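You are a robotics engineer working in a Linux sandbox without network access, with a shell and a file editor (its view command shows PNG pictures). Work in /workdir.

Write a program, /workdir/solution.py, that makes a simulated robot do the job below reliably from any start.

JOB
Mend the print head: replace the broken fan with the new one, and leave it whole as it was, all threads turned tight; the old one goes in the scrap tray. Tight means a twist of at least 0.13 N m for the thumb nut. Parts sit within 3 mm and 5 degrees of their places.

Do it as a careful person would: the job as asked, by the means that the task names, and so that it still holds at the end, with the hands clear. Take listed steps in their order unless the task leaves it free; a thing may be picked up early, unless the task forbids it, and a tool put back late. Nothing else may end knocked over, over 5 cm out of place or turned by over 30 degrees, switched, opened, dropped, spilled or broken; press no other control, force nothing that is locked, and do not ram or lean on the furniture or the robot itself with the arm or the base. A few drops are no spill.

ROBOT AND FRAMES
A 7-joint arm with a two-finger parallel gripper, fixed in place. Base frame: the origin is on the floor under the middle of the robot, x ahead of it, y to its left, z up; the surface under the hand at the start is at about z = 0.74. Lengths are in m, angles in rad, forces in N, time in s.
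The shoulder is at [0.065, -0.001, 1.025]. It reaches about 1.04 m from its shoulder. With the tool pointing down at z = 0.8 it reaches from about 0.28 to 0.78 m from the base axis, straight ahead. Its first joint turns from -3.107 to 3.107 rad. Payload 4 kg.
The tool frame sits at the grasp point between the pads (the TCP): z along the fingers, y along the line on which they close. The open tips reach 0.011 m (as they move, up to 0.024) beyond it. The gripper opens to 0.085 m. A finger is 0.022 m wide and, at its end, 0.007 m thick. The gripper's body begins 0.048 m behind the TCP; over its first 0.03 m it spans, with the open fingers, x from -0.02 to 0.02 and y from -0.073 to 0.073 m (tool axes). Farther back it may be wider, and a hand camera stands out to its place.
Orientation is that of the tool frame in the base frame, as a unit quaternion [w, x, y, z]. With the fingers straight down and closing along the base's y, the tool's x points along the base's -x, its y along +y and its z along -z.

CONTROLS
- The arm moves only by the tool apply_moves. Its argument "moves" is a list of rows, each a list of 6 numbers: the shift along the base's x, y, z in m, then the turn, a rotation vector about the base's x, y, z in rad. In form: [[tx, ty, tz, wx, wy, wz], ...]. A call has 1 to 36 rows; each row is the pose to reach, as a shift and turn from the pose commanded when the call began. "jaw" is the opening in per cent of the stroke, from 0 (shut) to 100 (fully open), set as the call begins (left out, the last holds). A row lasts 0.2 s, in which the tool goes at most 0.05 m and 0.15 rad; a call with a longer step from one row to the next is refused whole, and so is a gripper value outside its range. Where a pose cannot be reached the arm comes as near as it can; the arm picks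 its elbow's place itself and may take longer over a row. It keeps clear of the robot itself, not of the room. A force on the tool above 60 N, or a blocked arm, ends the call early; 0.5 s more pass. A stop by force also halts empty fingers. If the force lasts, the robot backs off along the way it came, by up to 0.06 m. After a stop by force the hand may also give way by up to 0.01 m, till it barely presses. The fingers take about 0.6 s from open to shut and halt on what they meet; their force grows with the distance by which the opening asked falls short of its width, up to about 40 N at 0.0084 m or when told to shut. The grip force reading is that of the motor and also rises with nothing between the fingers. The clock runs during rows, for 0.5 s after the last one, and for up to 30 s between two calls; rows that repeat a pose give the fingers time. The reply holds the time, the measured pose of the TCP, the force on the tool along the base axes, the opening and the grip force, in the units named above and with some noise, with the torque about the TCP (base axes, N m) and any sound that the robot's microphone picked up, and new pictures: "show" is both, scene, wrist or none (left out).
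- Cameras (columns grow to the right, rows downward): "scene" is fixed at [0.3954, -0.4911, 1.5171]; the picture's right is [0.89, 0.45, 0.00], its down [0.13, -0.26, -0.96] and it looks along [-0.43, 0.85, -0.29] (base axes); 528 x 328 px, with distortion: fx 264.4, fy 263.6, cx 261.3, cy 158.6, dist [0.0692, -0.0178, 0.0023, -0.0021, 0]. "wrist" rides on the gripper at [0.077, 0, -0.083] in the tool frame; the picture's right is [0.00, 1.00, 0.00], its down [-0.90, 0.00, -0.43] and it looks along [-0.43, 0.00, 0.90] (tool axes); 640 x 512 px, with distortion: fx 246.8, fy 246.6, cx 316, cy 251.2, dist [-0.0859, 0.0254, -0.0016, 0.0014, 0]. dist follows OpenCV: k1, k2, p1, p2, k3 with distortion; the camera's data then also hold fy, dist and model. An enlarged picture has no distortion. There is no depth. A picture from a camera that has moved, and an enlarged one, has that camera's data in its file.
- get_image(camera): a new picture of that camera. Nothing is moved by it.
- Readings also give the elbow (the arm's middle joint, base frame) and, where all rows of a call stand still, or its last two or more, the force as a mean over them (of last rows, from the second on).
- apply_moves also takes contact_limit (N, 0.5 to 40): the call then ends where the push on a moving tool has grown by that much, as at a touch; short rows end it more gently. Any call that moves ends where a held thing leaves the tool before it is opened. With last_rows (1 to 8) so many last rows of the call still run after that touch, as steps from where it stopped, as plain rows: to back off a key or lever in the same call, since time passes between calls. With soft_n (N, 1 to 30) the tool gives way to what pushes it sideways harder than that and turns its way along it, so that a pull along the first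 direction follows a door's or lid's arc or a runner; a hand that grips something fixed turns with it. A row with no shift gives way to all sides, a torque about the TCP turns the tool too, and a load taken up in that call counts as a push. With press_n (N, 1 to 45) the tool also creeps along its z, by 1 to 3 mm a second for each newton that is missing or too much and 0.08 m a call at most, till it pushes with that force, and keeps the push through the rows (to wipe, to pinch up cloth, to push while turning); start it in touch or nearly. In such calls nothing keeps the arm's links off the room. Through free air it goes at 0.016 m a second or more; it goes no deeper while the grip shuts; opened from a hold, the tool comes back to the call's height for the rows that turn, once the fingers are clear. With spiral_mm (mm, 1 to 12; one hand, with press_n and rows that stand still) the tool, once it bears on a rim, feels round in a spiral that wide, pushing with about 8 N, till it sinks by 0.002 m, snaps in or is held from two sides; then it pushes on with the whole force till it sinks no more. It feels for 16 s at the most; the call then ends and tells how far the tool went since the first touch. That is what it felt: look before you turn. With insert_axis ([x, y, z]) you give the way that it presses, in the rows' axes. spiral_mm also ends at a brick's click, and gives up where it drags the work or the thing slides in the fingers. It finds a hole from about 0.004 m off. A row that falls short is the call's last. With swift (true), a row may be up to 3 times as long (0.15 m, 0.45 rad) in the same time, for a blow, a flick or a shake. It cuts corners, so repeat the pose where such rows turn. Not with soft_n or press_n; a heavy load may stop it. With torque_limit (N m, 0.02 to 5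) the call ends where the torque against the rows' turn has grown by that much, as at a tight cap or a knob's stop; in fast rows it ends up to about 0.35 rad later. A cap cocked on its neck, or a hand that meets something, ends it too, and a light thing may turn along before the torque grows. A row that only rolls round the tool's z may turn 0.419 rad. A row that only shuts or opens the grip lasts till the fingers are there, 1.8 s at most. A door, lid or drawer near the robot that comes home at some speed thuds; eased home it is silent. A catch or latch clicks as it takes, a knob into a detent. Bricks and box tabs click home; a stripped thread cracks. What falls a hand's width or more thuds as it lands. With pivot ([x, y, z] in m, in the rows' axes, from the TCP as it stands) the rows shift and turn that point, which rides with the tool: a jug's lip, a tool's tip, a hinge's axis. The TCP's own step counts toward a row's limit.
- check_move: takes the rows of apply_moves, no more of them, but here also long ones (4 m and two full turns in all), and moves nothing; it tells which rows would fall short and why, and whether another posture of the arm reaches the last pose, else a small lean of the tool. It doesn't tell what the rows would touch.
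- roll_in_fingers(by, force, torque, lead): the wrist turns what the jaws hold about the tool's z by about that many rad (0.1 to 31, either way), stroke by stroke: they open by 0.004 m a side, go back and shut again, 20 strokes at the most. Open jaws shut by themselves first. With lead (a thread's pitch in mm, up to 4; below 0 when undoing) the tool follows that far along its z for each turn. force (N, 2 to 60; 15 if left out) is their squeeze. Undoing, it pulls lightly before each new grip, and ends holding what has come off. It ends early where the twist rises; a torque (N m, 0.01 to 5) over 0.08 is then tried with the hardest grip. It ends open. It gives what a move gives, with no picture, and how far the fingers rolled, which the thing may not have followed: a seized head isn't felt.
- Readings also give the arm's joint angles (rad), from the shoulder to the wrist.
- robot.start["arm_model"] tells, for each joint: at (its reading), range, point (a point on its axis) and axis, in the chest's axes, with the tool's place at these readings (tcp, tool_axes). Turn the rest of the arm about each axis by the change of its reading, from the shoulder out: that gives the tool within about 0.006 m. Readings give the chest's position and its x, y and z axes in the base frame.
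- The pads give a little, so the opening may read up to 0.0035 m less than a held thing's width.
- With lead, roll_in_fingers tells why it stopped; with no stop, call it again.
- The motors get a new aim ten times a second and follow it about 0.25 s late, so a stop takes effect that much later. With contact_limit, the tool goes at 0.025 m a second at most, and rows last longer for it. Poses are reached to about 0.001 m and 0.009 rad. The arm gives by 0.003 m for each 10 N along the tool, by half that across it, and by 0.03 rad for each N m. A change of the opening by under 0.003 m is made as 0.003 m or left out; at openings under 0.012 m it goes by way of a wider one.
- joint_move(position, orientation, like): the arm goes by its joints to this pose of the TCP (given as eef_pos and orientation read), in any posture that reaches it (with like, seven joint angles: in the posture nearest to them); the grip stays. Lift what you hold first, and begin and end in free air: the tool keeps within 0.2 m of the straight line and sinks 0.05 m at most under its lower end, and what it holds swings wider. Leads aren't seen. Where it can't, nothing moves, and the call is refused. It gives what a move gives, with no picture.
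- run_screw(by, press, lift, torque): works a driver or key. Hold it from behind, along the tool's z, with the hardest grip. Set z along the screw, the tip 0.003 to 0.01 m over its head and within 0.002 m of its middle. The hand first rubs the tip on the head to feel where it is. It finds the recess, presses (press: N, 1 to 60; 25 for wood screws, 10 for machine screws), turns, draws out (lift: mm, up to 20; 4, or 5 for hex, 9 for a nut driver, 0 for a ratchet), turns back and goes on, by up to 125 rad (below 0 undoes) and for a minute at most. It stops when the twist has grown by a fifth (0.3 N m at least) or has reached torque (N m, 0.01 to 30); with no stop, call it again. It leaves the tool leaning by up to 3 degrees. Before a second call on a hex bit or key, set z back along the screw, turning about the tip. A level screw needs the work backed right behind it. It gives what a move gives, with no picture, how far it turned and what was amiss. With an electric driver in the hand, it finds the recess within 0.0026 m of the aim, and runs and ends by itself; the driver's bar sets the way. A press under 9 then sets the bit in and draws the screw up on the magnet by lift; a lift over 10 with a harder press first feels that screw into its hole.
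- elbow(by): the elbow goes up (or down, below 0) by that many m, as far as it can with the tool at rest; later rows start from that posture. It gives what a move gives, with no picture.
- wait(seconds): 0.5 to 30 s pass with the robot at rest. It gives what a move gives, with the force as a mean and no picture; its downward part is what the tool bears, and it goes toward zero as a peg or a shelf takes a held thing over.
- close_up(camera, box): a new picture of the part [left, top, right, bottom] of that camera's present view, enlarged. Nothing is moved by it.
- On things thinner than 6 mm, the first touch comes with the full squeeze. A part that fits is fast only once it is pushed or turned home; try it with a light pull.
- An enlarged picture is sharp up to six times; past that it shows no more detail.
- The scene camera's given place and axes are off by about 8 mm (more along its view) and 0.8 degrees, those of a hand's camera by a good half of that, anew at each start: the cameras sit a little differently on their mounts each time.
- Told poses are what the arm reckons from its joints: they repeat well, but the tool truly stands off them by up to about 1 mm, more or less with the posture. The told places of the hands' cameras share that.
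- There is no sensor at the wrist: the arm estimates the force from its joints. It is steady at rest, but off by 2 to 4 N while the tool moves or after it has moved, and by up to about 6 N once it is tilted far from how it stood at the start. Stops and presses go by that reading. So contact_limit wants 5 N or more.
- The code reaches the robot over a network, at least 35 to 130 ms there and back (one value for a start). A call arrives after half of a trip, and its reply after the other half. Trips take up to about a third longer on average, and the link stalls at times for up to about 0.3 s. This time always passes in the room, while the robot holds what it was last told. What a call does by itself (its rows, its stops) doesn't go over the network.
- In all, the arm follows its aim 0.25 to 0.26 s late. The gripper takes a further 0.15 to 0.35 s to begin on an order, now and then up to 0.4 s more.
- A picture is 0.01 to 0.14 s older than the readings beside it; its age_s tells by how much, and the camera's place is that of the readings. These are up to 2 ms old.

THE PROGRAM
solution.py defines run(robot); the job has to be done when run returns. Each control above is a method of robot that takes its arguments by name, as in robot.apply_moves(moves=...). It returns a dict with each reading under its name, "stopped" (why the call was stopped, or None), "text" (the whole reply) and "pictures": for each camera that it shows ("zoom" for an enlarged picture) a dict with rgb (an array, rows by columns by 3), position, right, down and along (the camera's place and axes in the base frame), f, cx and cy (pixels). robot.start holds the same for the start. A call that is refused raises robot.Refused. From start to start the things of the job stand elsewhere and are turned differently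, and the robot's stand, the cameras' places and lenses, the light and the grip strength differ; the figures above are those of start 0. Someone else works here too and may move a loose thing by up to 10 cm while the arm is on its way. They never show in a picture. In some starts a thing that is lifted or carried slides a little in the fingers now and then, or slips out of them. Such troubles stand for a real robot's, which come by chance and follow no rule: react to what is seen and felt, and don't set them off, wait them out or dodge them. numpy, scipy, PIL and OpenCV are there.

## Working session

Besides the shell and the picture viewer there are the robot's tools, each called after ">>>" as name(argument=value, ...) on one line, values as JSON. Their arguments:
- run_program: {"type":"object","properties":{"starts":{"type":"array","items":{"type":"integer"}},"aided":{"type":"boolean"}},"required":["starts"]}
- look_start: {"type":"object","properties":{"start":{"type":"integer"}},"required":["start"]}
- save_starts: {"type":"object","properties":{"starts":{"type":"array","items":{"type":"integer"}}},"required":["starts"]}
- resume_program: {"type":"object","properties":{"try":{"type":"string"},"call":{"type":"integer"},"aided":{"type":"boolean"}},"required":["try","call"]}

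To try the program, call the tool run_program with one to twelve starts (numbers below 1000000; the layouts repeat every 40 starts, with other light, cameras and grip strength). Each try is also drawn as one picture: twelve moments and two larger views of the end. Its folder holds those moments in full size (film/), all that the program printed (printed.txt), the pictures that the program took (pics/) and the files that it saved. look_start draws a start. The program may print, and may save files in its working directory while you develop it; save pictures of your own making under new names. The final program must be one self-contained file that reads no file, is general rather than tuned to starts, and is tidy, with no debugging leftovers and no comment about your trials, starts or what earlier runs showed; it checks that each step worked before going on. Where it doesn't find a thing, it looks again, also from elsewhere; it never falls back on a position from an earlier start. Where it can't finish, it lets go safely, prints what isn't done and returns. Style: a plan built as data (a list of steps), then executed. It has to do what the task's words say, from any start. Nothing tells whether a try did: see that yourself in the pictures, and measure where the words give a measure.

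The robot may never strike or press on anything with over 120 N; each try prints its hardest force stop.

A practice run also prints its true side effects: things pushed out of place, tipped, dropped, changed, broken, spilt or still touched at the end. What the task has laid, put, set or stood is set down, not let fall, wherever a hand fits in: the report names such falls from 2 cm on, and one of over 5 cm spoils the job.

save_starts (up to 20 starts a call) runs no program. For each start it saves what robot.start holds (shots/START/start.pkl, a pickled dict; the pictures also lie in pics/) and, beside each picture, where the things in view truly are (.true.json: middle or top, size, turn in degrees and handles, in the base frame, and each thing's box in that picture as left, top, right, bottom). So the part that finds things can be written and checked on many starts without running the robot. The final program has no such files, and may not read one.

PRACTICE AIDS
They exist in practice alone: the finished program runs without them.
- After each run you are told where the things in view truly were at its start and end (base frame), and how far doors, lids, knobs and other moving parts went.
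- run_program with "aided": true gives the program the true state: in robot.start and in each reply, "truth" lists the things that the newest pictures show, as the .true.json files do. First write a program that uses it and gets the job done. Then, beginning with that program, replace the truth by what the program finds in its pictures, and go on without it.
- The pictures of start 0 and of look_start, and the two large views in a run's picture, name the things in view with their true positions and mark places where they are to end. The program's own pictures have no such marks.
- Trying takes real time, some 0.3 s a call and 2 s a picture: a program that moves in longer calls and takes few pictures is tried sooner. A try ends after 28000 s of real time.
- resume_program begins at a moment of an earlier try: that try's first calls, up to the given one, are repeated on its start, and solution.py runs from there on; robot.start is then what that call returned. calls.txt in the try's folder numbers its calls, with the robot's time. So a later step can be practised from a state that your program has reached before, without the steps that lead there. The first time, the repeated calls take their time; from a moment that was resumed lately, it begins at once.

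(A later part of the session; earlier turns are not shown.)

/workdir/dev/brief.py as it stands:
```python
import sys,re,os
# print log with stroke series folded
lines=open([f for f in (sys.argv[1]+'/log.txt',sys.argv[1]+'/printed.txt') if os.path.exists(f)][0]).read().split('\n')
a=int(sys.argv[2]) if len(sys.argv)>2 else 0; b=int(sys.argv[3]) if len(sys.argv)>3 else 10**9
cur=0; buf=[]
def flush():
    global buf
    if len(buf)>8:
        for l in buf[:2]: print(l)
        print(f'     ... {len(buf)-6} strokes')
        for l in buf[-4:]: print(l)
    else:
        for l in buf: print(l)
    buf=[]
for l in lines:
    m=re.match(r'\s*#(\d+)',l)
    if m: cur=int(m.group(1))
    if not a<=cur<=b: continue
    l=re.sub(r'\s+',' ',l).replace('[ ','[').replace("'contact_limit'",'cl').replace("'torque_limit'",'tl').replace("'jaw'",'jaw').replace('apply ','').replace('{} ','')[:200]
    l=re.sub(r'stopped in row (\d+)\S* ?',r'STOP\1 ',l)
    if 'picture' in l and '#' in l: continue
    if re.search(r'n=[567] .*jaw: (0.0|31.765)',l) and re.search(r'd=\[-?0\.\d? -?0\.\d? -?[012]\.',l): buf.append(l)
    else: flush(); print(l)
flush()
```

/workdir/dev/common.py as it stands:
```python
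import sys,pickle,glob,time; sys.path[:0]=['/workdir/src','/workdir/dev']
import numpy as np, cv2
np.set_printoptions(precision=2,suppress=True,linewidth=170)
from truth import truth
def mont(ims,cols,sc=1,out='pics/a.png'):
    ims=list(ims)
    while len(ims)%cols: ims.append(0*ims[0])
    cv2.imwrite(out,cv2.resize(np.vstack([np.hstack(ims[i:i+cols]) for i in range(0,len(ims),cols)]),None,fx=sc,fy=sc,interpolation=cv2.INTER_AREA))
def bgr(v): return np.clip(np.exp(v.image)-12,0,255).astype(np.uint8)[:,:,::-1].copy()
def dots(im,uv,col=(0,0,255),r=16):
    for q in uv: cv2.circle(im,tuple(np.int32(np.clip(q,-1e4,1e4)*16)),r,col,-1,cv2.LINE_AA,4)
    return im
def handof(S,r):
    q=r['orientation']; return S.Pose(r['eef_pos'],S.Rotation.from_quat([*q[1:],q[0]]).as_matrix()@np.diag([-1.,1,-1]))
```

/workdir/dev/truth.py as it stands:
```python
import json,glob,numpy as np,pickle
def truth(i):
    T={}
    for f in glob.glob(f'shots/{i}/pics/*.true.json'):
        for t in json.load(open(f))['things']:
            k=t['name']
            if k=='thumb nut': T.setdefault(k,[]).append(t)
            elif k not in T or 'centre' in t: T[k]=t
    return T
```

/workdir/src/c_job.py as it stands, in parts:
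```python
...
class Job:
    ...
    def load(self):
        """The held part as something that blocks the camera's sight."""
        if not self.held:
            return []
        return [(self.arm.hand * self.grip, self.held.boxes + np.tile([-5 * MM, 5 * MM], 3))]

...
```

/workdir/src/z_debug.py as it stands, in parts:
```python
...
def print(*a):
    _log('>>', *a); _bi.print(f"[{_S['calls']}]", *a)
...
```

>>> run_program(starts=[2,9,13,14], aided=true)

```text
start 2: the program ran to its end; ended at 433 s after 301 calls; force stops 0; side effects: none; picture: runs/016_start2/film.png
truly, at the start (base frame, m): new fan middle [0.068, 0.623, 0.747], turned 37.0 degrees; fan guard middle [0.445, 0.389, 0.807], turned -45.0 degrees; thumb nut middle [0.417, 0.389, 0.809], turned -45.0 degrees; thumb nut middle [0.474, 0.389, 0.809], turned -45.0 degrees; broken fan middle [0.445, 0.389, 0.791], turned -45.0 degrees; scrap tray top [0.27, 0.571, 0.744], turned 58.0 degrees; scrap tray middle [0.27, 0.571, 0.754], turned 58.0 degrees
truly, at the end (base frame, m): new fan middle [0.068, 0.623, 0.747], turned 37.0 degrees; fan guard middle [0.445, 0.389, 0.807], turned -45.0 degrees; thumb nut middle [0.417, 0.389, 0.809], turned -119.0 degrees; thumb nut middle [0.474, 0.389, 0.809], turned -45.0 degrees; broken fan middle [0.445, 0.389, 0.791], turned -45.0 degrees; scrap tray top [0.27, 0.571, 0.744], turned 58.0 degrees; scrap tray middle [0.27, 0.571, 0.754], turned 58.0 degrees; print head leaflet middle [0.46, 0.758, 0.873], turned -41.0 degrees
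[63] 7:0.07/20.0 14:-0.01/20.0 21:0.16/20.0 27:-0.04/20.0 27:0.16/19.6 27:0.08/19.2 33:0.16/19.2 39:0.16/19.2 46:0.16/19.2 52:0.27/19.2 56:0.10/19.6 57:0.24/20.0 57:0.05/20.0
[64] probe: row 2 steps farther than a row can; nothing moved
[112] 0:-0.05/19.2 1:0.16/19.6 1:0.22/20.0 1:-0.01/19.6 1:-0.11/19.2 2:0.35/19.2 3:0.27/19.6 3:0.19/20.0 3:0.08/19.6 3:-0.03/19.2 3:0.32/19.2 4:0.27/19.6 4:0.14/20.0
[113] probe: row 2 steps farther than a row can; nothing moved
[158] 0:0.07/18.9 1:0.21/19.6 1:0.08/20.0 2:0.16/20.0 2:0.12/19.6 2:-0.03/18.9 2:0.33/19.6 3:0.20/20.0 3:0.12/20.0 3:0.00/19.6 3:0.08/18.9 4:0.20/19.6 4:0.35/20.0
[159] probe: row 2 steps farther than a row can; nothing moved
[204] 0:-0.11/19.2 0:0.29/19.2 1:0.28/19.6 1:0.21/20.0 1:-0.06/19.6 1:-0.04/19.2 2:0.42/19.2 2:0.23/19.6 2:0.05/20.0 2:0.15/19.6 2:-0.13/19.2 3:0.09/19.2 3:0.29/19.6
[205] probe: row 2 steps farther than a row can; nothing moved
[250] 0:-0.08/19.6 0:0.06/18.9 1:0.17/19.6 1:0.17/20.0 1:-0.13/20.0 1:-0.15/19.6 1:0.10/18.9 2:0.32/19.6 2:0.18/20.0 2:-0.10/20.0 2:-0.29/19.6 3:0.32/19.2 3:0.30/19.6
[251] probe: row 2 steps farther than a row can; nothing moved
[297] 0:-0.10/19.6 0:-0.01/19.2 0:0.33/19.2 1:0.35/19.6 1:0.05/20.0 1:-0.08/19.6 1:-0.03/19.2 2:0.32/19.2 2:0.12/20.0 2:0.06/20.0 2:0.04/19.6 2:0.10/19.2 3:0.27/19.2
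[298] probe: row 2 steps farther than a row can; nothing moved
[299] Stopped: every attempt failed.
[299] Not done: probe.

start 9: the program ran to its end; ended at 427 s after 303 calls; force stops 0; side effects: none; picture: runs/016_start9/film.png
truly, at the start (base frame, m): new fan middle [0.469, 0.316, 0.747], turned 90.0 degrees; fan guard middle [0.54, -0.09, 0.807], turned -90.0 degrees; thumb nut middle [0.52, -0.07, 0.809], turned -90.0 degrees; thumb nut middle [0.56, -0.11, 0.809], turned -90.0 degrees; broken fan middle [0.54, -0.09, 0.791], turned -90.0 degrees; scrap tray top [0.617, 0.156, 0.744], turned -165.0 degrees; scrap tray middle [0.617, 0.156, 0.754], turned -165.0 degrees
truly, at the end (base frame, m): new fan middle [0.469, 0.316, 0.747], turned 90.0 degrees; fan guard middle [0.54, -0.09, 0.807], turned -90.0 degrees; thumb nut middle [0.52, -0.07, 0.809], turned -162.0 degrees; thumb nut middle [0.56, -0.11, 0.809], turned -90.0 degrees; broken fan middle [0.54, -0.09, 0.791], turned -90.0 degrees; scrap tray top [0.617, 0.156, 0.744], turned -165.0 degrees; scrap tray middle [0.617, 0.156, 0.754], turned -165.0 degrees; print head leaflet middle [0.826, 0.137, 0.873], turned -85.0 degrees
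[65] 7:-0.05/19.9 15:0.02/19.9 21:0.04/19.9 26:0.04/19.9 27:-0.02/19.5 27:-0.10/19.1 33:-0.06/19.1 39:0.10/19.1 46:0.24/19.1 52:0.30/19.1 55:0.08/19.5 55:0.09/19.9 56:0.01/19.9
[66] probe: row 2 steps farther than a row can; nothing moved
[112] 0:0.11/19.5 1:0.04/19.9 1:-0.12/19.9 1:0.13/19.5 1:0.02/19.1 2:0.26/19.1 2:0.09/19.9 2:0.04/19.9 3:-0.11/19.5 3:0.06/19.1 3:0.17/19.1 4:0.10/19.5 4:0.01/19.9
[113] probe: row 2 steps farther than a row can; nothing moved
[161] 0:0.14/19.1 1:0.12/19.5 1:0.16/19.9 1:-0.04/19.9 1:-0.15/19.5 1:0.06/19.1 2:0.25/19.5 2:0.05/19.9 3:0.01/19.9 3:-0.02/19.5 3:0.10/19.1 3:0.32/19.5 4:0.20/19.9
[162] probe: row 2 steps farther than a row can; nothing moved
[207] 0:-0.08/19.1 0:0.12/19.1 1:0.19/19.5 1:-0.20/19.9 1:-0.11/19.5 1:-0.06/19.1 1:0.10/19.1 2:0.26/19.5 2:0.00/19.9 2:-0.20/19.5 2:0.02/19.1 3:0.24/19.1 3:0.14/19.5
[208] probe: row 2 steps farther than a row can; nothing moved
[253] 0:-0.14/19.5 0:0.12/19.1 1:0.24/19.5 1:0.19/19.9 1:0.24/19.9 1:0.07/19.5 1:0.13/19.1 2:0.16/19.5 2:0.05/19.9 2:-0.11/19.9 2:-0.11/19.5 2:0.19/19.1 3:0.34/19.5
[254] probe: row 2 steps farther than a row can; nothing moved
[299] 0:-0.12/19.5 0:-0.07/19.1 0:0.14/19.5 1:0.16/19.9 1:0.27/19.9 1:-0.09/19.5 1:0.07/19.1 1:0.28/19.5 2:0.22/19.9 2:0.15/19.9 2:-0.14/19.5 2:-0.06/19.1 2:0.20/19.5
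[300] probe: row 2 steps farther than a row can; nothing moved
[301] Stopped: every attempt failed.
[301] Not done: probe.

start 13: the program ran to its end; ended at 414 s after 305 calls; force stops 0; side effects: none; picture: runs/016_start13/film.png
truly, at the start (base frame, m): new fan middle [0.079, 0.58, 0.747], turned 83.0 degrees; fan guard middle [0.445, 0.318, 0.807], turned -45.0 degrees; thumb nut middle [0.417, 0.318, 0.809], turned -45.0 degrees; thumb nut middle [0.474, 0.318, 0.809], turned -45.0 degrees; broken fan middle [0.445, 0.318, 0.791], turned -45.0 degrees; scrap tray top [0.157, 0.486, 0.744], turned -38.0 degrees; print head leaflet middle [0.499, 0.659, 0.873], turned -37.0 degrees
truly, at the end (base frame, m): new fan middle [0.079, 0.58, 0.747], turned 83.0 degrees; fan guard middle [0.445, 0.318, 0.807], turned -45.0 degrees; thumb nut middle [0.417, 0.318, 0.809], turned -115.0 degrees; thumb nut middle [0.474, 0.318, 0.809], turned -45.0 degrees; broken fan middle [0.445, 0.318, 0.791], turned -45.0 degrees; scrap tray top [0.157, 0.486, 0.744], turned -38.0 degrees; scrap tray middle [0.157, 0.486, 0.754], turned -38.0 degrees; print head leaflet middle [0.499, 0.659, 0.873], turned -37.0 degrees
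[64] 7:0.16/19.9 14:-0.02/19.9 21:0.12/19.9 28:0.15/19.9 28:-0.02/19.6 29:0.11/19.2 33:0.14/19.2 39:0.10/19.2 45:0.16/19.2 51:0.25/19.6 51:0.15/19.9 51:0.05/19.9 52:0.12/19.6
[65] probe: row 2 steps farther than a row can; nothing moved
[113] 0:0.11/19.6 1:0.25/19.9 1:-0.11/19.9 1:0.00/19.6 1:0.18/19.2 2:-0.02/19.6 2:0.12/19.9 2:-0.11/19.9 3:0.05/19.6 3:0.06/19.2 3:0.08/19.6 4:0.22/19.9 4:0.17/19.9
[114] probe: row 2 steps farther than a row can; nothing moved
[159] 1:0.40/19.2 1:0.30/19.6 1:0.01/19.9 1:0.00/19.6 1:-0.03/19.2 2:0.22/19.2 2:0.15/19.6 3:0.07/19.9 3:0.12/19.6 3:-0.02/19.2 3:0.27/19.2 4:0.11/19.6 4:0.14/19.9
[160] probe: row 2 steps farther than a row can; nothing moved
[205] 0:0.14/19.2 1:0.28/19.6 1:0.29/19.9 1:-0.10/19.9 1:-0.15/19.6 2:0.22/19.2 2:0.06/19.6 2:0.14/19.9 3:-0.04/19.9 3:-0.10/19.6 3:0.13/19.2 3:0.12/19.6 4:0.09/19.9
[206] probe: row 2 steps farther than a row can; nothing moved
[254] 0:0.09/19.2 0:-0.05/19.2 0:0.20/19.6 1:0.12/19.9 1:-0.16/19.6 1:-0.03/19.2 1:0.16/19.2 2:0.09/19.6 2:0.06/19.9 2:0.02/19.6 2:-0.04/19.2 2:0.21/19.2 3:0.14/19.6
[255] probe: row 2 steps farther than a row can; nothing moved
[301] 0:-0.11/19.6 0:0.02/19.2 1:0.18/19.6 1:0.16/19.9 1:-0.01/19.9 1:0.10/19.6 1:0.22/19.2 2:0.19/19.6 2:0.24/19.9 2:-0.05/19.9 2:-0.11/19.6 2:0.25/19.2 3:0.24/19.6
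[302] probe: row 2 steps farther than a row can; nothing moved
[303] Stopped: every attempt failed.
[303] Not done: probe.

start 14: the program ran to its end; ended at 411 s after 301 calls; force stops 0; side effects: none; picture: runs/016_start14/film.png
truly, at the start (base frame, m): new fan middle [0.302, 0.433, 0.747], turned 100.0 degrees; fan guard middle [0.551, 0.283, 0.807], turned -45.0 degrees; thumb nut middle [0.523, 0.283, 0.809], turned -45.0 degrees; thumb nut middle [0.58, 0.283, 0.809], turned -45.0 degrees; broken fan middle [0.551, 0.283, 0.791], turned -45.0 degrees; scrap tray top [0.41, 0.536, 0.744], turned 13.0 degrees; scrap tray middle [0.41, 0.536, 0.754], turned 13.0 degrees
truly, at the end (base frame, m): new fan middle [0.302, 0.433, 0.747], turned 100.0 degrees; fan guard middle [0.551, 0.283, 0.807], turned -45.0 degrees; thumb nut middle [0.523, 0.283, 0.809], turned -113.0 degrees; thumb nut middle [0.58, 0.283, 0.809], turned -45.0 degrees; broken fan middle [0.551, 0.283, 0.791], turned -45.0 degrees; scrap tray top [0.41, 0.536, 0.744], turned 13.0 degrees; scrap tray middle [0.41, 0.536, 0.754], turned 13.0 degrees; print head leaflet middle [0.605, 0.644, 0.873], turned -48.0 degrees
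[66] 7:-0.08/20.1 14:0.13/20.1 21:0.13/20.1 25:0.08/20.1 25:-0.11/19.6 27:0.22/18.9 33:0.21/19.2 39:0.16/19.2 45:0.05/19.2 48:0.27/19.6 49:0.15/20.1 49:0.17/20.1 49:0.05/19.6
[67] probe: row 2 steps farther than a row can; nothing moved
[112] 1:0.23/20.1 1:0.19/20.1 1:-0.01/19.6 1:0.05/19.2 2:-0.16/19.2 2:0.20/19.6 3:0.02/20.1 3:-0.20/19.6 3:0.07/19.2 3:0.24/19.2 4:0.23/19.6 4:0.21/20.1 4:0.06/19.6
[113] probe: row 2 steps farther than a row can; nothing moved
[159] 1:0.38/19.6 1:0.24/20.1 2:0.07/20.1 2:-0.07/19.6 2:-0.04/19.2 2:0.19/19.6 3:0.19/20.1 3:0.08/20.1 3:-0.18/19.6 3:-0.03/19.2 4:0.12/19.6 4:0.02/20.1 4:0.03/20.1
[160] probe: row 2 steps farther than a row can; nothing moved
[205] 1:0.27/19.2 1:0.30/19.6 2:0.20/20.1 2:-0.13/19.6 2:-0.09/19.2 2:0.27/19.2 3:0.37/19.6 3:0.04/20.1 3:0.25/19.6 3:0.01/19.2 3:0.36/19.2 4:0.29/19.6 4:-0.03/20.1
[206] probe: row 2 steps farther than a row can; nothing moved
[251] 0:0.14/18.9 1:0.17/19.6 1:0.20/20.1 1:0.00/20.1 1:0.05/19.6 2:-0.01/18.9 2:0.36/19.6 3:0.15/20.1 3:0.05/20.1 3:0.03/19.6 3:0.11/18.9 3:0.28/19.6 4:0.06/20.1
[252] probe: row 2 steps farther than a row can; nothing moved
[297] 0:-0.02/19.2 0:0.24/19.2 1:0.34/19.6 1:0.20/20.1 1:0.21/19.6 1:0.03/19.2 1:-0.02/19.2 2:0.16/19.6 2:0.23/20.1 2:-0.03/19.6 2:0.04/19.2 2:0.04/19.2 3:0.09/20.1
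[298] probe: row 2 steps farther than a row can; nothing moved
[299] Stopped: every attempt failed.
[299] Not done: probe.
```

```bash
cd /workdir && python3 dev/brief.py runs/014_start5 296 340 | cut -c1-190; grep "GUARD" runs/014_start{2,9,33,5}/printed.txt | grep -v hand | awk '{print $1,$3,$5,$6,$7,$8,$9,$10,$11}' | cut -c6-100 | grep -E "5[7-9]\.|6[01]\." 
```

```text
 #296 598s n=9 d=[41.8 157.4 -45.5] {jaw: 39.294} -> [-100.3 121.8 74.1] w=33.6 F=[-0.3, 1.8, -1.0] Tz=-0.08 j3=-0.0 j7=0.2 
 fit v045 ['NUT'] share=1.00 [-100.4 121.5 0.3] yaw=-84.1 tilt=0.0
 #298 600s n=3 d=[0.1 -0.3 -27.9] -> [-100. 122.5 46.2] w=33.6 F=[-0.1, 2.3, -0.9] Tz=0.28 j3=-0.0 j7=0.3 
 #299 601s n=2 d=[-0.3 -0.3 0. ] -> [-99.6 121.4 45.9] w=33.6 F=[-0.6, 1.5, -0.2] Tz=0.34 j3=-0.0 j7=0.3 
 #300 603s n=6 d=[0. 0. -20.] {cl: 8} -> [-99.5 121.4 26.1] w=33.6 F=[0.1, 1.2, -0.8] Tz=0.15 j3=-0.0 j7=0.3 
 #301 604s n=2 d=[0. 0. 0.] {jaw: 0.0} -> [-99.5 121.4 26.1] w=19.7 F=[0.1, 1.5, -0.8] Tz=0.14 j3=-0.0 j7=0.3 
 #302 605s n=4 d=[0. 0. 10.] {cl: 20} -> [-99.7 122.3 36.1] w=19.7 F=[1.2, 1.2, -1.8] Tz=0.09 j3=-0.0 j7=0.3 
 #303 608s n=11 d=[14.4 -157.2 74.3] -> [20.7 19.4 109.8] w=19.7 F=[-1.8, 0.8, -0.6] Tz=0.16 j3=0.0 j7=0.3 
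 fit v046 ['NUT'] share=0.97 [20.5 18.8 83.5] yaw=-95.4 tilt=0.3 in hand [0.7 -0. -26.3] tilt=0.2 (was [-0.3 -0.8 -25.7])
 #305 609s n=2 d=[0.1 1.2 -7.2] -> [19.8 20.7 102.9] w=19.7 F=[-0.7, 0.9, -1.0] Tz=0.28 j3=0.0 j7=0.3 
 #306 611s n=6 d=[0. 0. -12.7] {cl: 6} -> [20. 21.3 95.6] w=19.7 F=[-0.4, 1.8, 0.7] Tz=0.16 j3=0.0 j7=0.3 STOP6 the force on the tool changed by as much a 
 #307 612s n=2 d=[0. 0. 0.] {jaw: 32.235} -> [20. 21.3 95.6] w=27.1 F=[-0.1, 1.6, 0.1] Tz=0.16 j3=0.0 j7=0.3 
 #308 614s n=5 d=[0. 0. 45.] -> [20.1 21.2 140.9] w=27.1 F=[0.1, 1.8, -1.7] Tz=0.17 j3=0.0 j7=0.3 
 #309 615s n=2 d=[-0.9 -0.9 1.2] {jaw: 31.765} -> [20.2 20.2 142.3] w=27.1 F=[0.0, 1.4, -1.2] Tz=0.13 j3=0.0 j7=0.2 
 fit v047 ['NUT'] share=0.58 [19.9 20. 74.5] yaw=-95.0 tilt=0.2
 #311 616s n=3 d=[-35. -19.5 78. ] -> [8.9 -18.5 220.6] w=27.1 F=[1.2, 1.5, -1.4] Tz=-0.08 j3=0.1 j7=0.0 
 fit v049 ['NUT'] share=0.52 [-28.2 -36.8 18. ] yaw=44.0 tilt=0.0
 fit v050 ['NUT'] share=1.00 [-115.1 33.8 0.1] yaw=46.4 tilt=0.0
 #315 622s n=20 d=[-51.4 124.3 -146.2] {jaw: 39.294} -> [-115.6 33.8 73.6] w=33.1 F=[-1.0, 0.7, -0.4] Tz=0.14 j3=-0.4 j7=1.7 
 fit v051 ['NUT'] share=0.97 [-115.2 34.9 0.3] yaw=49.1 tilt=0.0
 #317 626s n=16 d=[86.6 -104.9 -27.6] -> [-9.6 34.6 55.1] w=37.7 F=[-12.3, 34.0, 9.1] Tz=-0.03 j3=0.0 j7=0.3 
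screw on the rear thumb nut: the arm fell short
 #318 629s n=2 d=[0. 0. 0.] {jaw: 53.765} -> [-10.6 35.3 57.8] w=47.5 F=[-1.0, 1.2, 2.1] Tz=-0.11 j3=0.0 j7=0.3 
 #319 630s n=4 d=[0. 0. 20.] -> [-3.6 34.4 59.5] w=47.3 F=[0.6, 35.5, -14.9] Tz=0.18 j3=0.0 j7=0.3 
 #320 631s n=19 d=[-79.1 78.7 14.7] {jaw: 39.294} -> [21.6 19.7 99.4] w=33.6 F=[-0.4, 0.4, -0.4] Tz=0.04 j3=0.0 j7=0.3 STOP2 the held thing left the tool; the commande 
screw on the rear thumb nut: STOP2 the held thing left the tool; the commanded pose is now the measured one
 #321 633s n=4 d=[0. 0. 20.] -> [21.9 19.7 119.5] w=33.6 F=[-0.2, 0.8, -0.6] Tz=0.07 j3=0.0 j7=0.3 
 #322 636s n=14 d=[-86.7 106.8 -45.2] {jaw: 39.294} -> [-115.2 34.9 73.8] w=33.6 F=[-0.9, 1.2, 0.4] Tz=0.16 j3=0.3 j7=-1.1 
 fit v052 ['NUT'] share=0.85 [-114.9 34.1 0.5] yaw=49.4 tilt=0.0
 #324 638s n=3 d=[-0.3 -0.8 -27.6] -> [-114.7 34.5 46.6] w=33.6 F=[-0.9, 1.5, 0.5] Tz=0.26 j3=0.3 j7=-1.1 
 #325 638s n=2 d=[-0.2 -0.1 -0. ] -> [-114.7 34.5 46.7] w=33.6 F=[-1.0, 1.6, 0.4] Tz=0.26 j3=0.3 j7=-1.1 
 #326 640s n=2 d=[-0.2 -0.1 -0.1] -> [-115.2 33.3 46.6] w=33.6 F=[-0.6, 1.2, 0.0] Tz=0.36 j3=0.3 j7=-1.1 
 #327 640s n=2 d=[0.3 0.1 -0. ] -> [-114.7 34.3 46.9] w=33.6 F=[-0.8, 1.4, 0.0] Tz=0.28 j3=0.3 j7=-1.1 
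 #328 642s n=6 d=[0. 0. -20.] {cl: 8} -> [-114.6 33.7 26.2] w=33.6 F=[0.2, 1.9, 0.1] Tz=0.35 j3=0.3 j7=-1.1 
 #329 644s n=2 d=[0. 0. 0.] {jaw: 0.0} -> [-114.6 33.7 26.3] w=19.2 F=[0.3, 2.1, 0.0] Tz=0.35 j3=0.3 j7=-1.1 
 #330 645s n=4 d=[0. 0. 10.] {cl: 20} -> [-114.6 34.1 36.3] w=19.2 F=[0.0, 1.8, -1.1] Tz=0.1 j3=0.3 j7=-1.1 
 #331 649s n=17 d=[86.4 -105. 73.8] -> [20.8 19.8 110.4] w=19.2 F=[0.0, 0.1, -1.3] Tz=0.21 j3=0.0 j7=0.3 
 fit v053 ['NUT'] share=0.92 [20.9 20.9 84.6] yaw=128.9 tilt=0.9 in hand [-1.2 0.1 -25.8] tilt=0.8 (was [0.2 -0.5 -25.7])
 #333 650s n=2 d=[-1.3 -0.7 -7.9] -> [19.9 18.6 103.2] w=19.2 F=[-0.5, 1.0, -1.3] Tz=0.14 j3=0.0 j7=0.3 
 #334 652s n=6 d=[0. 0. -12.7] {cl: 6} -> [20.8 19. 93.4] w=19.2 F=[0.1, -0.4, 3.4] Tz=0.21 j3=0.0 j7=0.3 
 #335 654s n=4 d=[0. 0. -5.] {cl: 6} -> [20.8 19. 93.4] w=19.2 F=[-0.2, 0.7, -0.5] Tz=0.21 j3=0.0 j7=0.3 STOP4 the force on the tool changed by as much a 
 #336 655s n=2 d=[0. 0. 0.] {jaw: 32.235} -> [20.9 18.9 93.3] w=28.1 F=[-0.6, 0.8, -1.2] Tz=0.21 j3=0.0 j7=0.3 
 #337 657s n=5 d=[0. 0. 45.] -> [20.9 18.7 138.2] w=28.1 F=[0.1, 1.3, -0.7] Tz=0.18 j3=0.0 j7=0.3 
 #338 659s n=7 d=[0.1 1.4 3.6] {jaw: 31.765} -> [20.3 20.2 142.1] w=28.1 F=[-0.1, 1.6, -1.6] Tz=0.15 j3=-0.2 j7=0.9 
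 fit v054 ['NUT'] share=0.92 [20.3 20.3 67.7] yaw=128.5 tilt=0.5
 #340 661s n=7 d=[-0.1 0.1 -28.4] -> [20. 20.3 113.3] w=28.1 F=[-0.1, 1.8, 0.1] Tz=0.13 j3=-0.0 j7=0.3 
014_start2/printed.txt: v022 share=0.98 [-0.3 -0.3 58.4] yaw=0.3 tilt=1.6 
014_start2/printed.txt: v035 share=0.98 [ 0.6 -0.1 59.4] yaw=0.4 tilt=2.6
014_start2/printed.txt: v036 share=0.96 [ 0.6 -0.1 59.2] yaw=0.4 tilt=2.5
014_start2/printed.txt: v038 share=0.97 [ 0.2 0.1 58.8] yaw=-0.3 tilt=2.4
014_start2/printed.txt: v039 share=0.97 [ 0.1 0. 59.1] yaw=-0.3 tilt=2.1
014_start2/printed.txt: v041 share=0.98 [ 0.5 -0.1 58.9] yaw=-0.0 tilt=2.4
014_start2/printed.txt: v042 share=0.97 [ 0.2 0.1 59.1] yaw=-0.1 tilt=2.3
014_start2/printed.txt: v045 share=0.97 [ 0.1 0.7 59. ] yaw=-0.2
014_start9/printed.txt: v024 share=0.98 [-0.5 -0. 58.2] yaw=-0.3 tilt=1.2 
014_start9/printed.txt: v027 share=1.00 [ 59.7 152.7 0.4] yaw=0.5 tilt=0.1
014_start9/printed.txt: v034 share=1.00 [ 59.5 152.8 0.6] yaw=0.5 tilt=0.1
014_start9/printed.txt: v037 share=0.94 [ 0.1 -0.1 59.3] yaw=0.3 tilt=2.7
014_start9/printed.txt: v038 share=0.97 [ 0.4 -0.3 59. ] yaw=0.3
014_start9/printed.txt: v042 share=0.95 [ 0.4 -0.3 59. ] yaw=0.3
014_start9/printed.txt: v043 share=0.97 [ 0.3 -0.3 59.2] yaw=0.3 tilt=2.3
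014_start9/printed.txt: v045 share=0.94 [ 0.2 -0.3 59.3] yaw=0.3 tilt=2.3
014_start33/printed.txt: v022 share=0.98 [-0.3 0.3 58.5] yaw=-0.0 tilt=1.7 
014_start33/printed.txt: v034 share=0.97 [ 0.4 -0.3 59.4] yaw=0.2 tilt=2.7
014_start33/printed.txt: v035 share=0.98 [ 0.7 -0.3 59.2] yaw=0.2 tilt=2.4
014_start33/printed.txt: v038 share=0.95 [ 0.5 -0.2 59.2] yaw=-0.1 tilt=2.3
014_start33/printed.txt: v039 share=0.99 [ 0.1 -0.2 59. ] yaw=-0.1
014_start33/printed.txt: v042 share=0.96 [ 0.3 -0.3 59.4] yaw=0.6 tilt=2.8
014_start33/printed.txt: v043 share=0.97 [ 0.5 -0.3 59.1] yaw=0.6 tilt=2.4
014_start33/printed.txt: v045 share=0.96 [ 0.5 -0.4 59.2] yaw=0.1 tilt=2.6
014_start33/printed.txt: v046 share=0.97 [ 0.4 -0.3 59.1] yaw=0.1 tilt=2.4
014_start33/printed.txt: v048 share=0.98 [ 0.4 -0.4 59.6] yaw=0.3 tilt=2.8
014_start33/printed.txt: v049 share=0.98 [ 0.5 -0.4 59.4] yaw=0.2 tilt=2.6
014_start33/printed.txt: v051 share=0.94 [ 0.2 -0. 59. ] yaw=0.0
014_start33/printed.txt: v052 share=0.97 [ 0.3 0. 59. ] yaw=0.1
014_start5/printed.txt: v022 share=1.00 [-0.7 -0.5 59. ] yaw=0.5 tilt=1.6
014_start5/printed.txt: v034 share=0.97 [ 0.4 -0.2 58.9] yaw=-0.1 tilt=2.0
```

```bash
cd /workdir && cat > dev/show.py <<'E'
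# show.py run_dir cols scale n n n ...
import sys,pickle,numpy as np,cv2
sys.path.insert(0,'/workdir/dev')
from common import mont
d0=sys.argv[1]; ims=[]
for n in sys.argv[4:]:
    r=d0
    if ':' in n: r,n=n.split(':'); r='runs/'+r
    d=pickle.load(open(f'{r}/v{int(n):03d}.pkl','rb'))
    im=cv2.resize(d['picture']['rgb'][:,:,::-1],(640,512)).copy(); cv2.putText(im,n,(5,25),0,0.9,(0,255,255),2); ims.append(im)
    if d['truth'] and d['head']:
        p,R=d['head']
        print(n,[(t['name'],((np.array(t['centre'])-p)@R*1e3).round().tolist(),t.get('tilt')) for t in d['truth'] if 'centre' in t and 'leaf' not in t['name'] and 'tray' not in t['name']])
mont(ims,int(sys.argv[2]),float(sys.argv[3]))
E
python3 dev/show.py runs/014_start5 3 0.7 46 47 48 014_start36:15 014_start36:16 014_start36:40
```

```text
46 [('new fan', [-1.0, -0.0, 51.0], 0), ('fan guard', [1.0, -0.0, 67.0], 0), ('thumb nut', [-20.0, -21.0, 70.0], 0), ('thumb nut', [20.0, 19.0, 91.0], 1), ('broken fan', [-201.0, 46.0, 11.0], 0)]
47 [('new fan', [0.0, -1.0, 51.0], 0), ('fan guard', [1.0, -0.0, 67.0], 0), ('thumb nut', [-20.0, -21.0, 70.0], 0), ('broken fan', [-201.0, 46.0, 11.0], 0)]
48 [('new fan', [0.0, -1.0, 51.0], 0), ('fan guard', [1.0, -0.0, 67.0], 0), ('thumb nut', [-20.0, -21.0, 70.0], 0), ('thumb nut', [-115.0, 34.0, 6.0], 0), ('broken fan', [-201.0, 46.0, 11.0], 0)]
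15 [('new fan', [-239.0, -8.0, 8.0], 0), ('fan guard', [-1.0, -1.0, 68.0], 0), ('thumb nut', [-121.0, -78.0, 11.0], 90), ('thumb nut', [20.0, 20.0, 70.0], 0), ('broken fan', [-1.0, -1.0, 52.0], 0)]
16 [('new fan', [-239.0, -8.0, 8.0], 0), ('fan guard', [-1.0, -1.0, 68.0], 0), ('thumb nut', [-121.0, -78.0, 11.0], 90), ('thumb nut', [20.0, 20.0, 70.0], 0), ('broken fan', [-1.0, -1.0, 52.0], 0)]
40 [('new fan', [-239.0, -8.0, 8.0], 0), ('fan guard', [-1.0, -1.0, 68.0], 0), ('thumb nut', [-121.0, -78.0, 11.0], 90), ('thumb nut', [20.0, 20.0, 70.0], 0), ('broken fan', [-1.0, -1.0, 52.0], 0)]
```

View /workdir/pics/a.png

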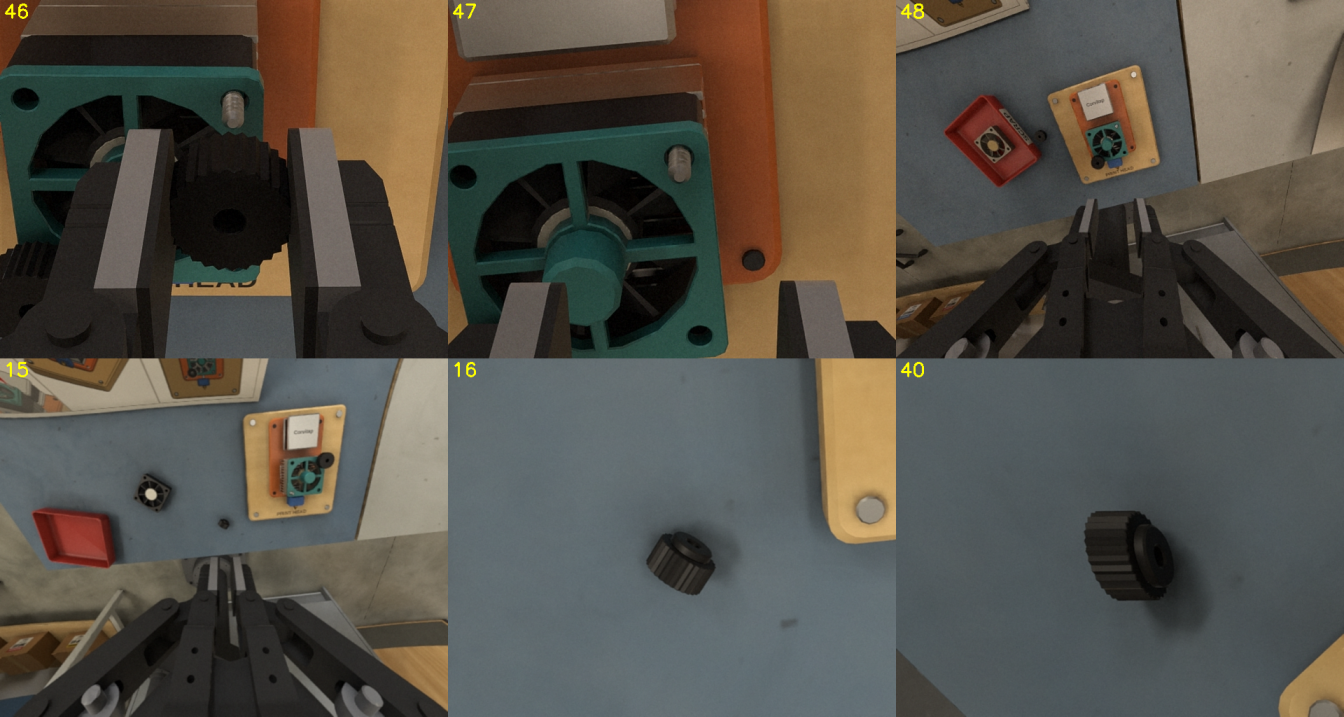

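```bash
cd /workdir && sed -n 303,309p runs/014_start5/calls.txt | cut -c1-200; cat > solution.py <<'E'
import numpy as np, cv2
def run(robot):
    n=[0]
    def shot(tag):
        r=robot.close_up(camera='wrist', box=[240,230,400,400])
        cv2.imwrite(f'p{n[0]}.png', r['pictures']['zoom']['rgb'][:,:,::-1]); n[0]+=1
        print(tag,[(t['centre'],t['tilt'],t['foot_top_z']) for t in r['truth'] if t['name']=='thumb nut'])
    shot('held')
    r=robot.apply_moves(moves=[[0]*6]*2,jaw=32.235); print(r['eef_pos'],r['text'][-100:]); shot('open')
    for k in range(3):
        r=robot.apply_moves(moves=[[0,0,0.005,0,0,0]]*2); print(r['eef_pos']); shot('up')
E
```

```text
303 608.2 s apply_moves
304 608.3 s close_up
305 609.4 s apply_moves
306 611.2 s apply_moves
307 612.4 s apply_moves
308 614.1 s apply_moves
309 615.1 s apply_moves
```

>>> resume_program(try="014_start5", call=306, aided=true)

```text
start 5: the program ran to its end; ended at 616 s after 9 calls; force stops 0; side effects: none; picture: runs/017_start5/film.png
truly, at the start (base frame, m): new fan middle [0.277, 0.551, 0.747], turned -41.0 degrees; fan guard middle [0.551, 0.283, 0.807], turned -45.0 degrees; thumb nut middle [0.523, 0.283, 0.809], turned -45.0 degrees; thumb nut middle [0.58, 0.283, 0.809], turned -45.0 degrees; broken fan middle [0.551, 0.283, 0.791], turned -45.0 degrees; scrap tray top [0.443, 0.456, 0.744], turned 61.0 degrees; scrap tray middle [0.443, 0.456, 0.754], turned 61.0 degrees
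truly, at the end (base frame, m): new fan middle [0.551, 0.284, 0.791], turned -45.0 degrees; fan guard middle [0.552, 0.283, 0.807], turned -45.0 degrees; thumb nut middle [0.523, 0.283, 0.81], turned 96.0 degrees; thumb nut middle [0.583, 0.328, 0.797], turned -56.0 degrees; broken fan middle [0.441, 0.458, 0.751], turned -119.0 degrees; scrap tray top [0.443, 0.456, 0.744], turned 61.0 degrees; scrap tray middle [0.443, 0.456, 0.754], turned 61.0 degrees; print head leaflet middle [0.585, 0.683, 0.873], turned -47.0 degrees
held [([0.523, 0.283, 0.81], 0, [0.804, 0.817]), ([0.58, 0.285, 0.816], 1, [0.81, 0.823])]
[0.5808, 0.2849, 0.836] hest position: [0.0001, 0.0, 1.0248]
chest axes: [[1.0, 0.0, 0.0], [0.0, 1.0, 0.0], [0.0, 0.0, 1.0]]
open [([0.523, 0.283, 0.81], 0, [0.804, 0.817]), ([0.583, 0.328, 0.797], 90, [0.783, 0.81])]
[0.5811, 0.2849, 0.8409]
up [([0.523, 0.283, 0.81], 0, [0.804, 0.817]), ([0.583, 0.328, 0.797], 90, [0.783, 0.81])]
[0.5808, 0.285, 0.8461]
up [([0.523, 0.283, 0.81], 0, [0.804, 0.817]), ([0.583, 0.328, 0.797], 90, [0.783, 0.81])]
[0.5808, 0.2847, 0.8508]
up [([0.523, 0.283, 0.81], 0, [0.804, 0.817]), ([0.583, 0.328, 0.797], 90, [0.783, 0.81])]
```

```bash
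cd /workdir && cat > solution.py <<'E'
import numpy as np, cv2
def run(robot):
    def shot(tag):
        r=robot.close_up(camera='wrist', box=[240,230,400,400])
        print(tag,[(t['centre'],t['tilt'],t['yaw'],t['foot_top_z']) for t in r['truth'] if t['name']=='thumb nut'][1:])
    def go(tag,rows,**k):
        r=robot.apply_moves(moves=rows,**k); print(tag,round(r['time'],1),r['eef_pos'],r['ft_force'],r['grip_width'],r['stopped'], r['text'].split('chest axes')[1][50:]); return r
    go('spiral',[[0]*6]*3,press_n=6,spiral_mm=3); shot('a')
    go('pull',[[0,0,.002,0,0,0]]*2); go('back',[[0,0,-.002,0,0,0]]*2)
    go('turn',[[0,0,0,0,0,-.39*k] for k in (1,2,3,4)]); shot('b')
    go('pull',[[0,0,.003,0,0,0]]*2); shot('c')
E
```

```text
(no output)
```

>>> resume_program(try="014_start5", call=306, aided=true)

```text
start 5: the program ran to its end; ended at 624 s after 8 calls; force stops 0; side effects: ph nut2 is still touched; picture: runs/018_start5/film.png
truly, at the start (base frame, m): new fan middle [0.277, 0.551, 0.747], turned -41.0 degrees; fan guard middle [0.551, 0.283, 0.807], turned -45.0 degrees; thumb nut middle [0.523, 0.283, 0.809], turned -45.0 degrees; thumb nut middle [0.58, 0.283, 0.809], turned -45.0 degrees; broken fan middle [0.551, 0.283, 0.791], turned -45.0 degrees; scrap tray top [0.443, 0.456, 0.744], turned 61.0 degrees; scrap tray middle [0.443, 0.456, 0.754], turned 61.0 degrees
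truly, at the end (base frame, m): new fan middle [0.551, 0.284, 0.791], turned -45.0 degrees; fan guard middle [0.552, 0.283, 0.807], turned -45.0 degrees; thumb nut middle [0.523, 0.283, 0.81], turned 96.0 degrees; thumb nut middle [0.58, 0.283, 0.813], turned 30.0 degrees; broken fan middle [0.441, 0.458, 0.751], turned -119.0 degrees; scrap tray top [0.443, 0.456, 0.744], turned 61.0 degrees; scrap tray middle [0.443, 0.456, 0.754], turned 61.0 degrees; print head leaflet middle [0.585, 0.683, 0.873], turned -47.0 degrees
spiral 618.9 [0.5799, 0.2827, 0.8332] [0.0, 2.2, -0.5] 0.0192 stopped in row 3: it sank and bears again, or is held from two sides; the commanded pose is now the measured one 0]]
stopped in row 3: it sank and bears again, or is held from two sides; the commanded pose is now the measured one
a [([0.58, 0.283, 0.814], 0, 121.0, [0.807, 0.82])]
pull 620.0 [0.58, 0.2827, 0.8332] [0.8, 2.4, -5.7] 0.0192 None 01, 0.0001, 1.0]]
back 621.0 [0.58, 0.2828, 0.8332] [-1.4, 1.5, -1.2] 0.0192 None 0]]
turn 622.7 [0.5796, 0.2827, 0.8332] [-0.3, -0.2, -2.8] 0.0192 None 0.0, 1.0]]
b [([0.58, 0.283, 0.813], 0, 30.0, [0.807, 0.82])]
pull 623.9 [0.5796, 0.2828, 0.8333] [0.9, 1.8, -8.4] 0.0192 None 02, 0.0001, 1.0]]
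c [([0.58, 0.283, 0.813], 0, 30.0, [0.807, 0.82])]
```

```bash
cd /workdir && python3 dev/show.py runs/013_start0 3 0.7 26 28 29 31 32 36 >/dev/null
```

```text
(no output)
```

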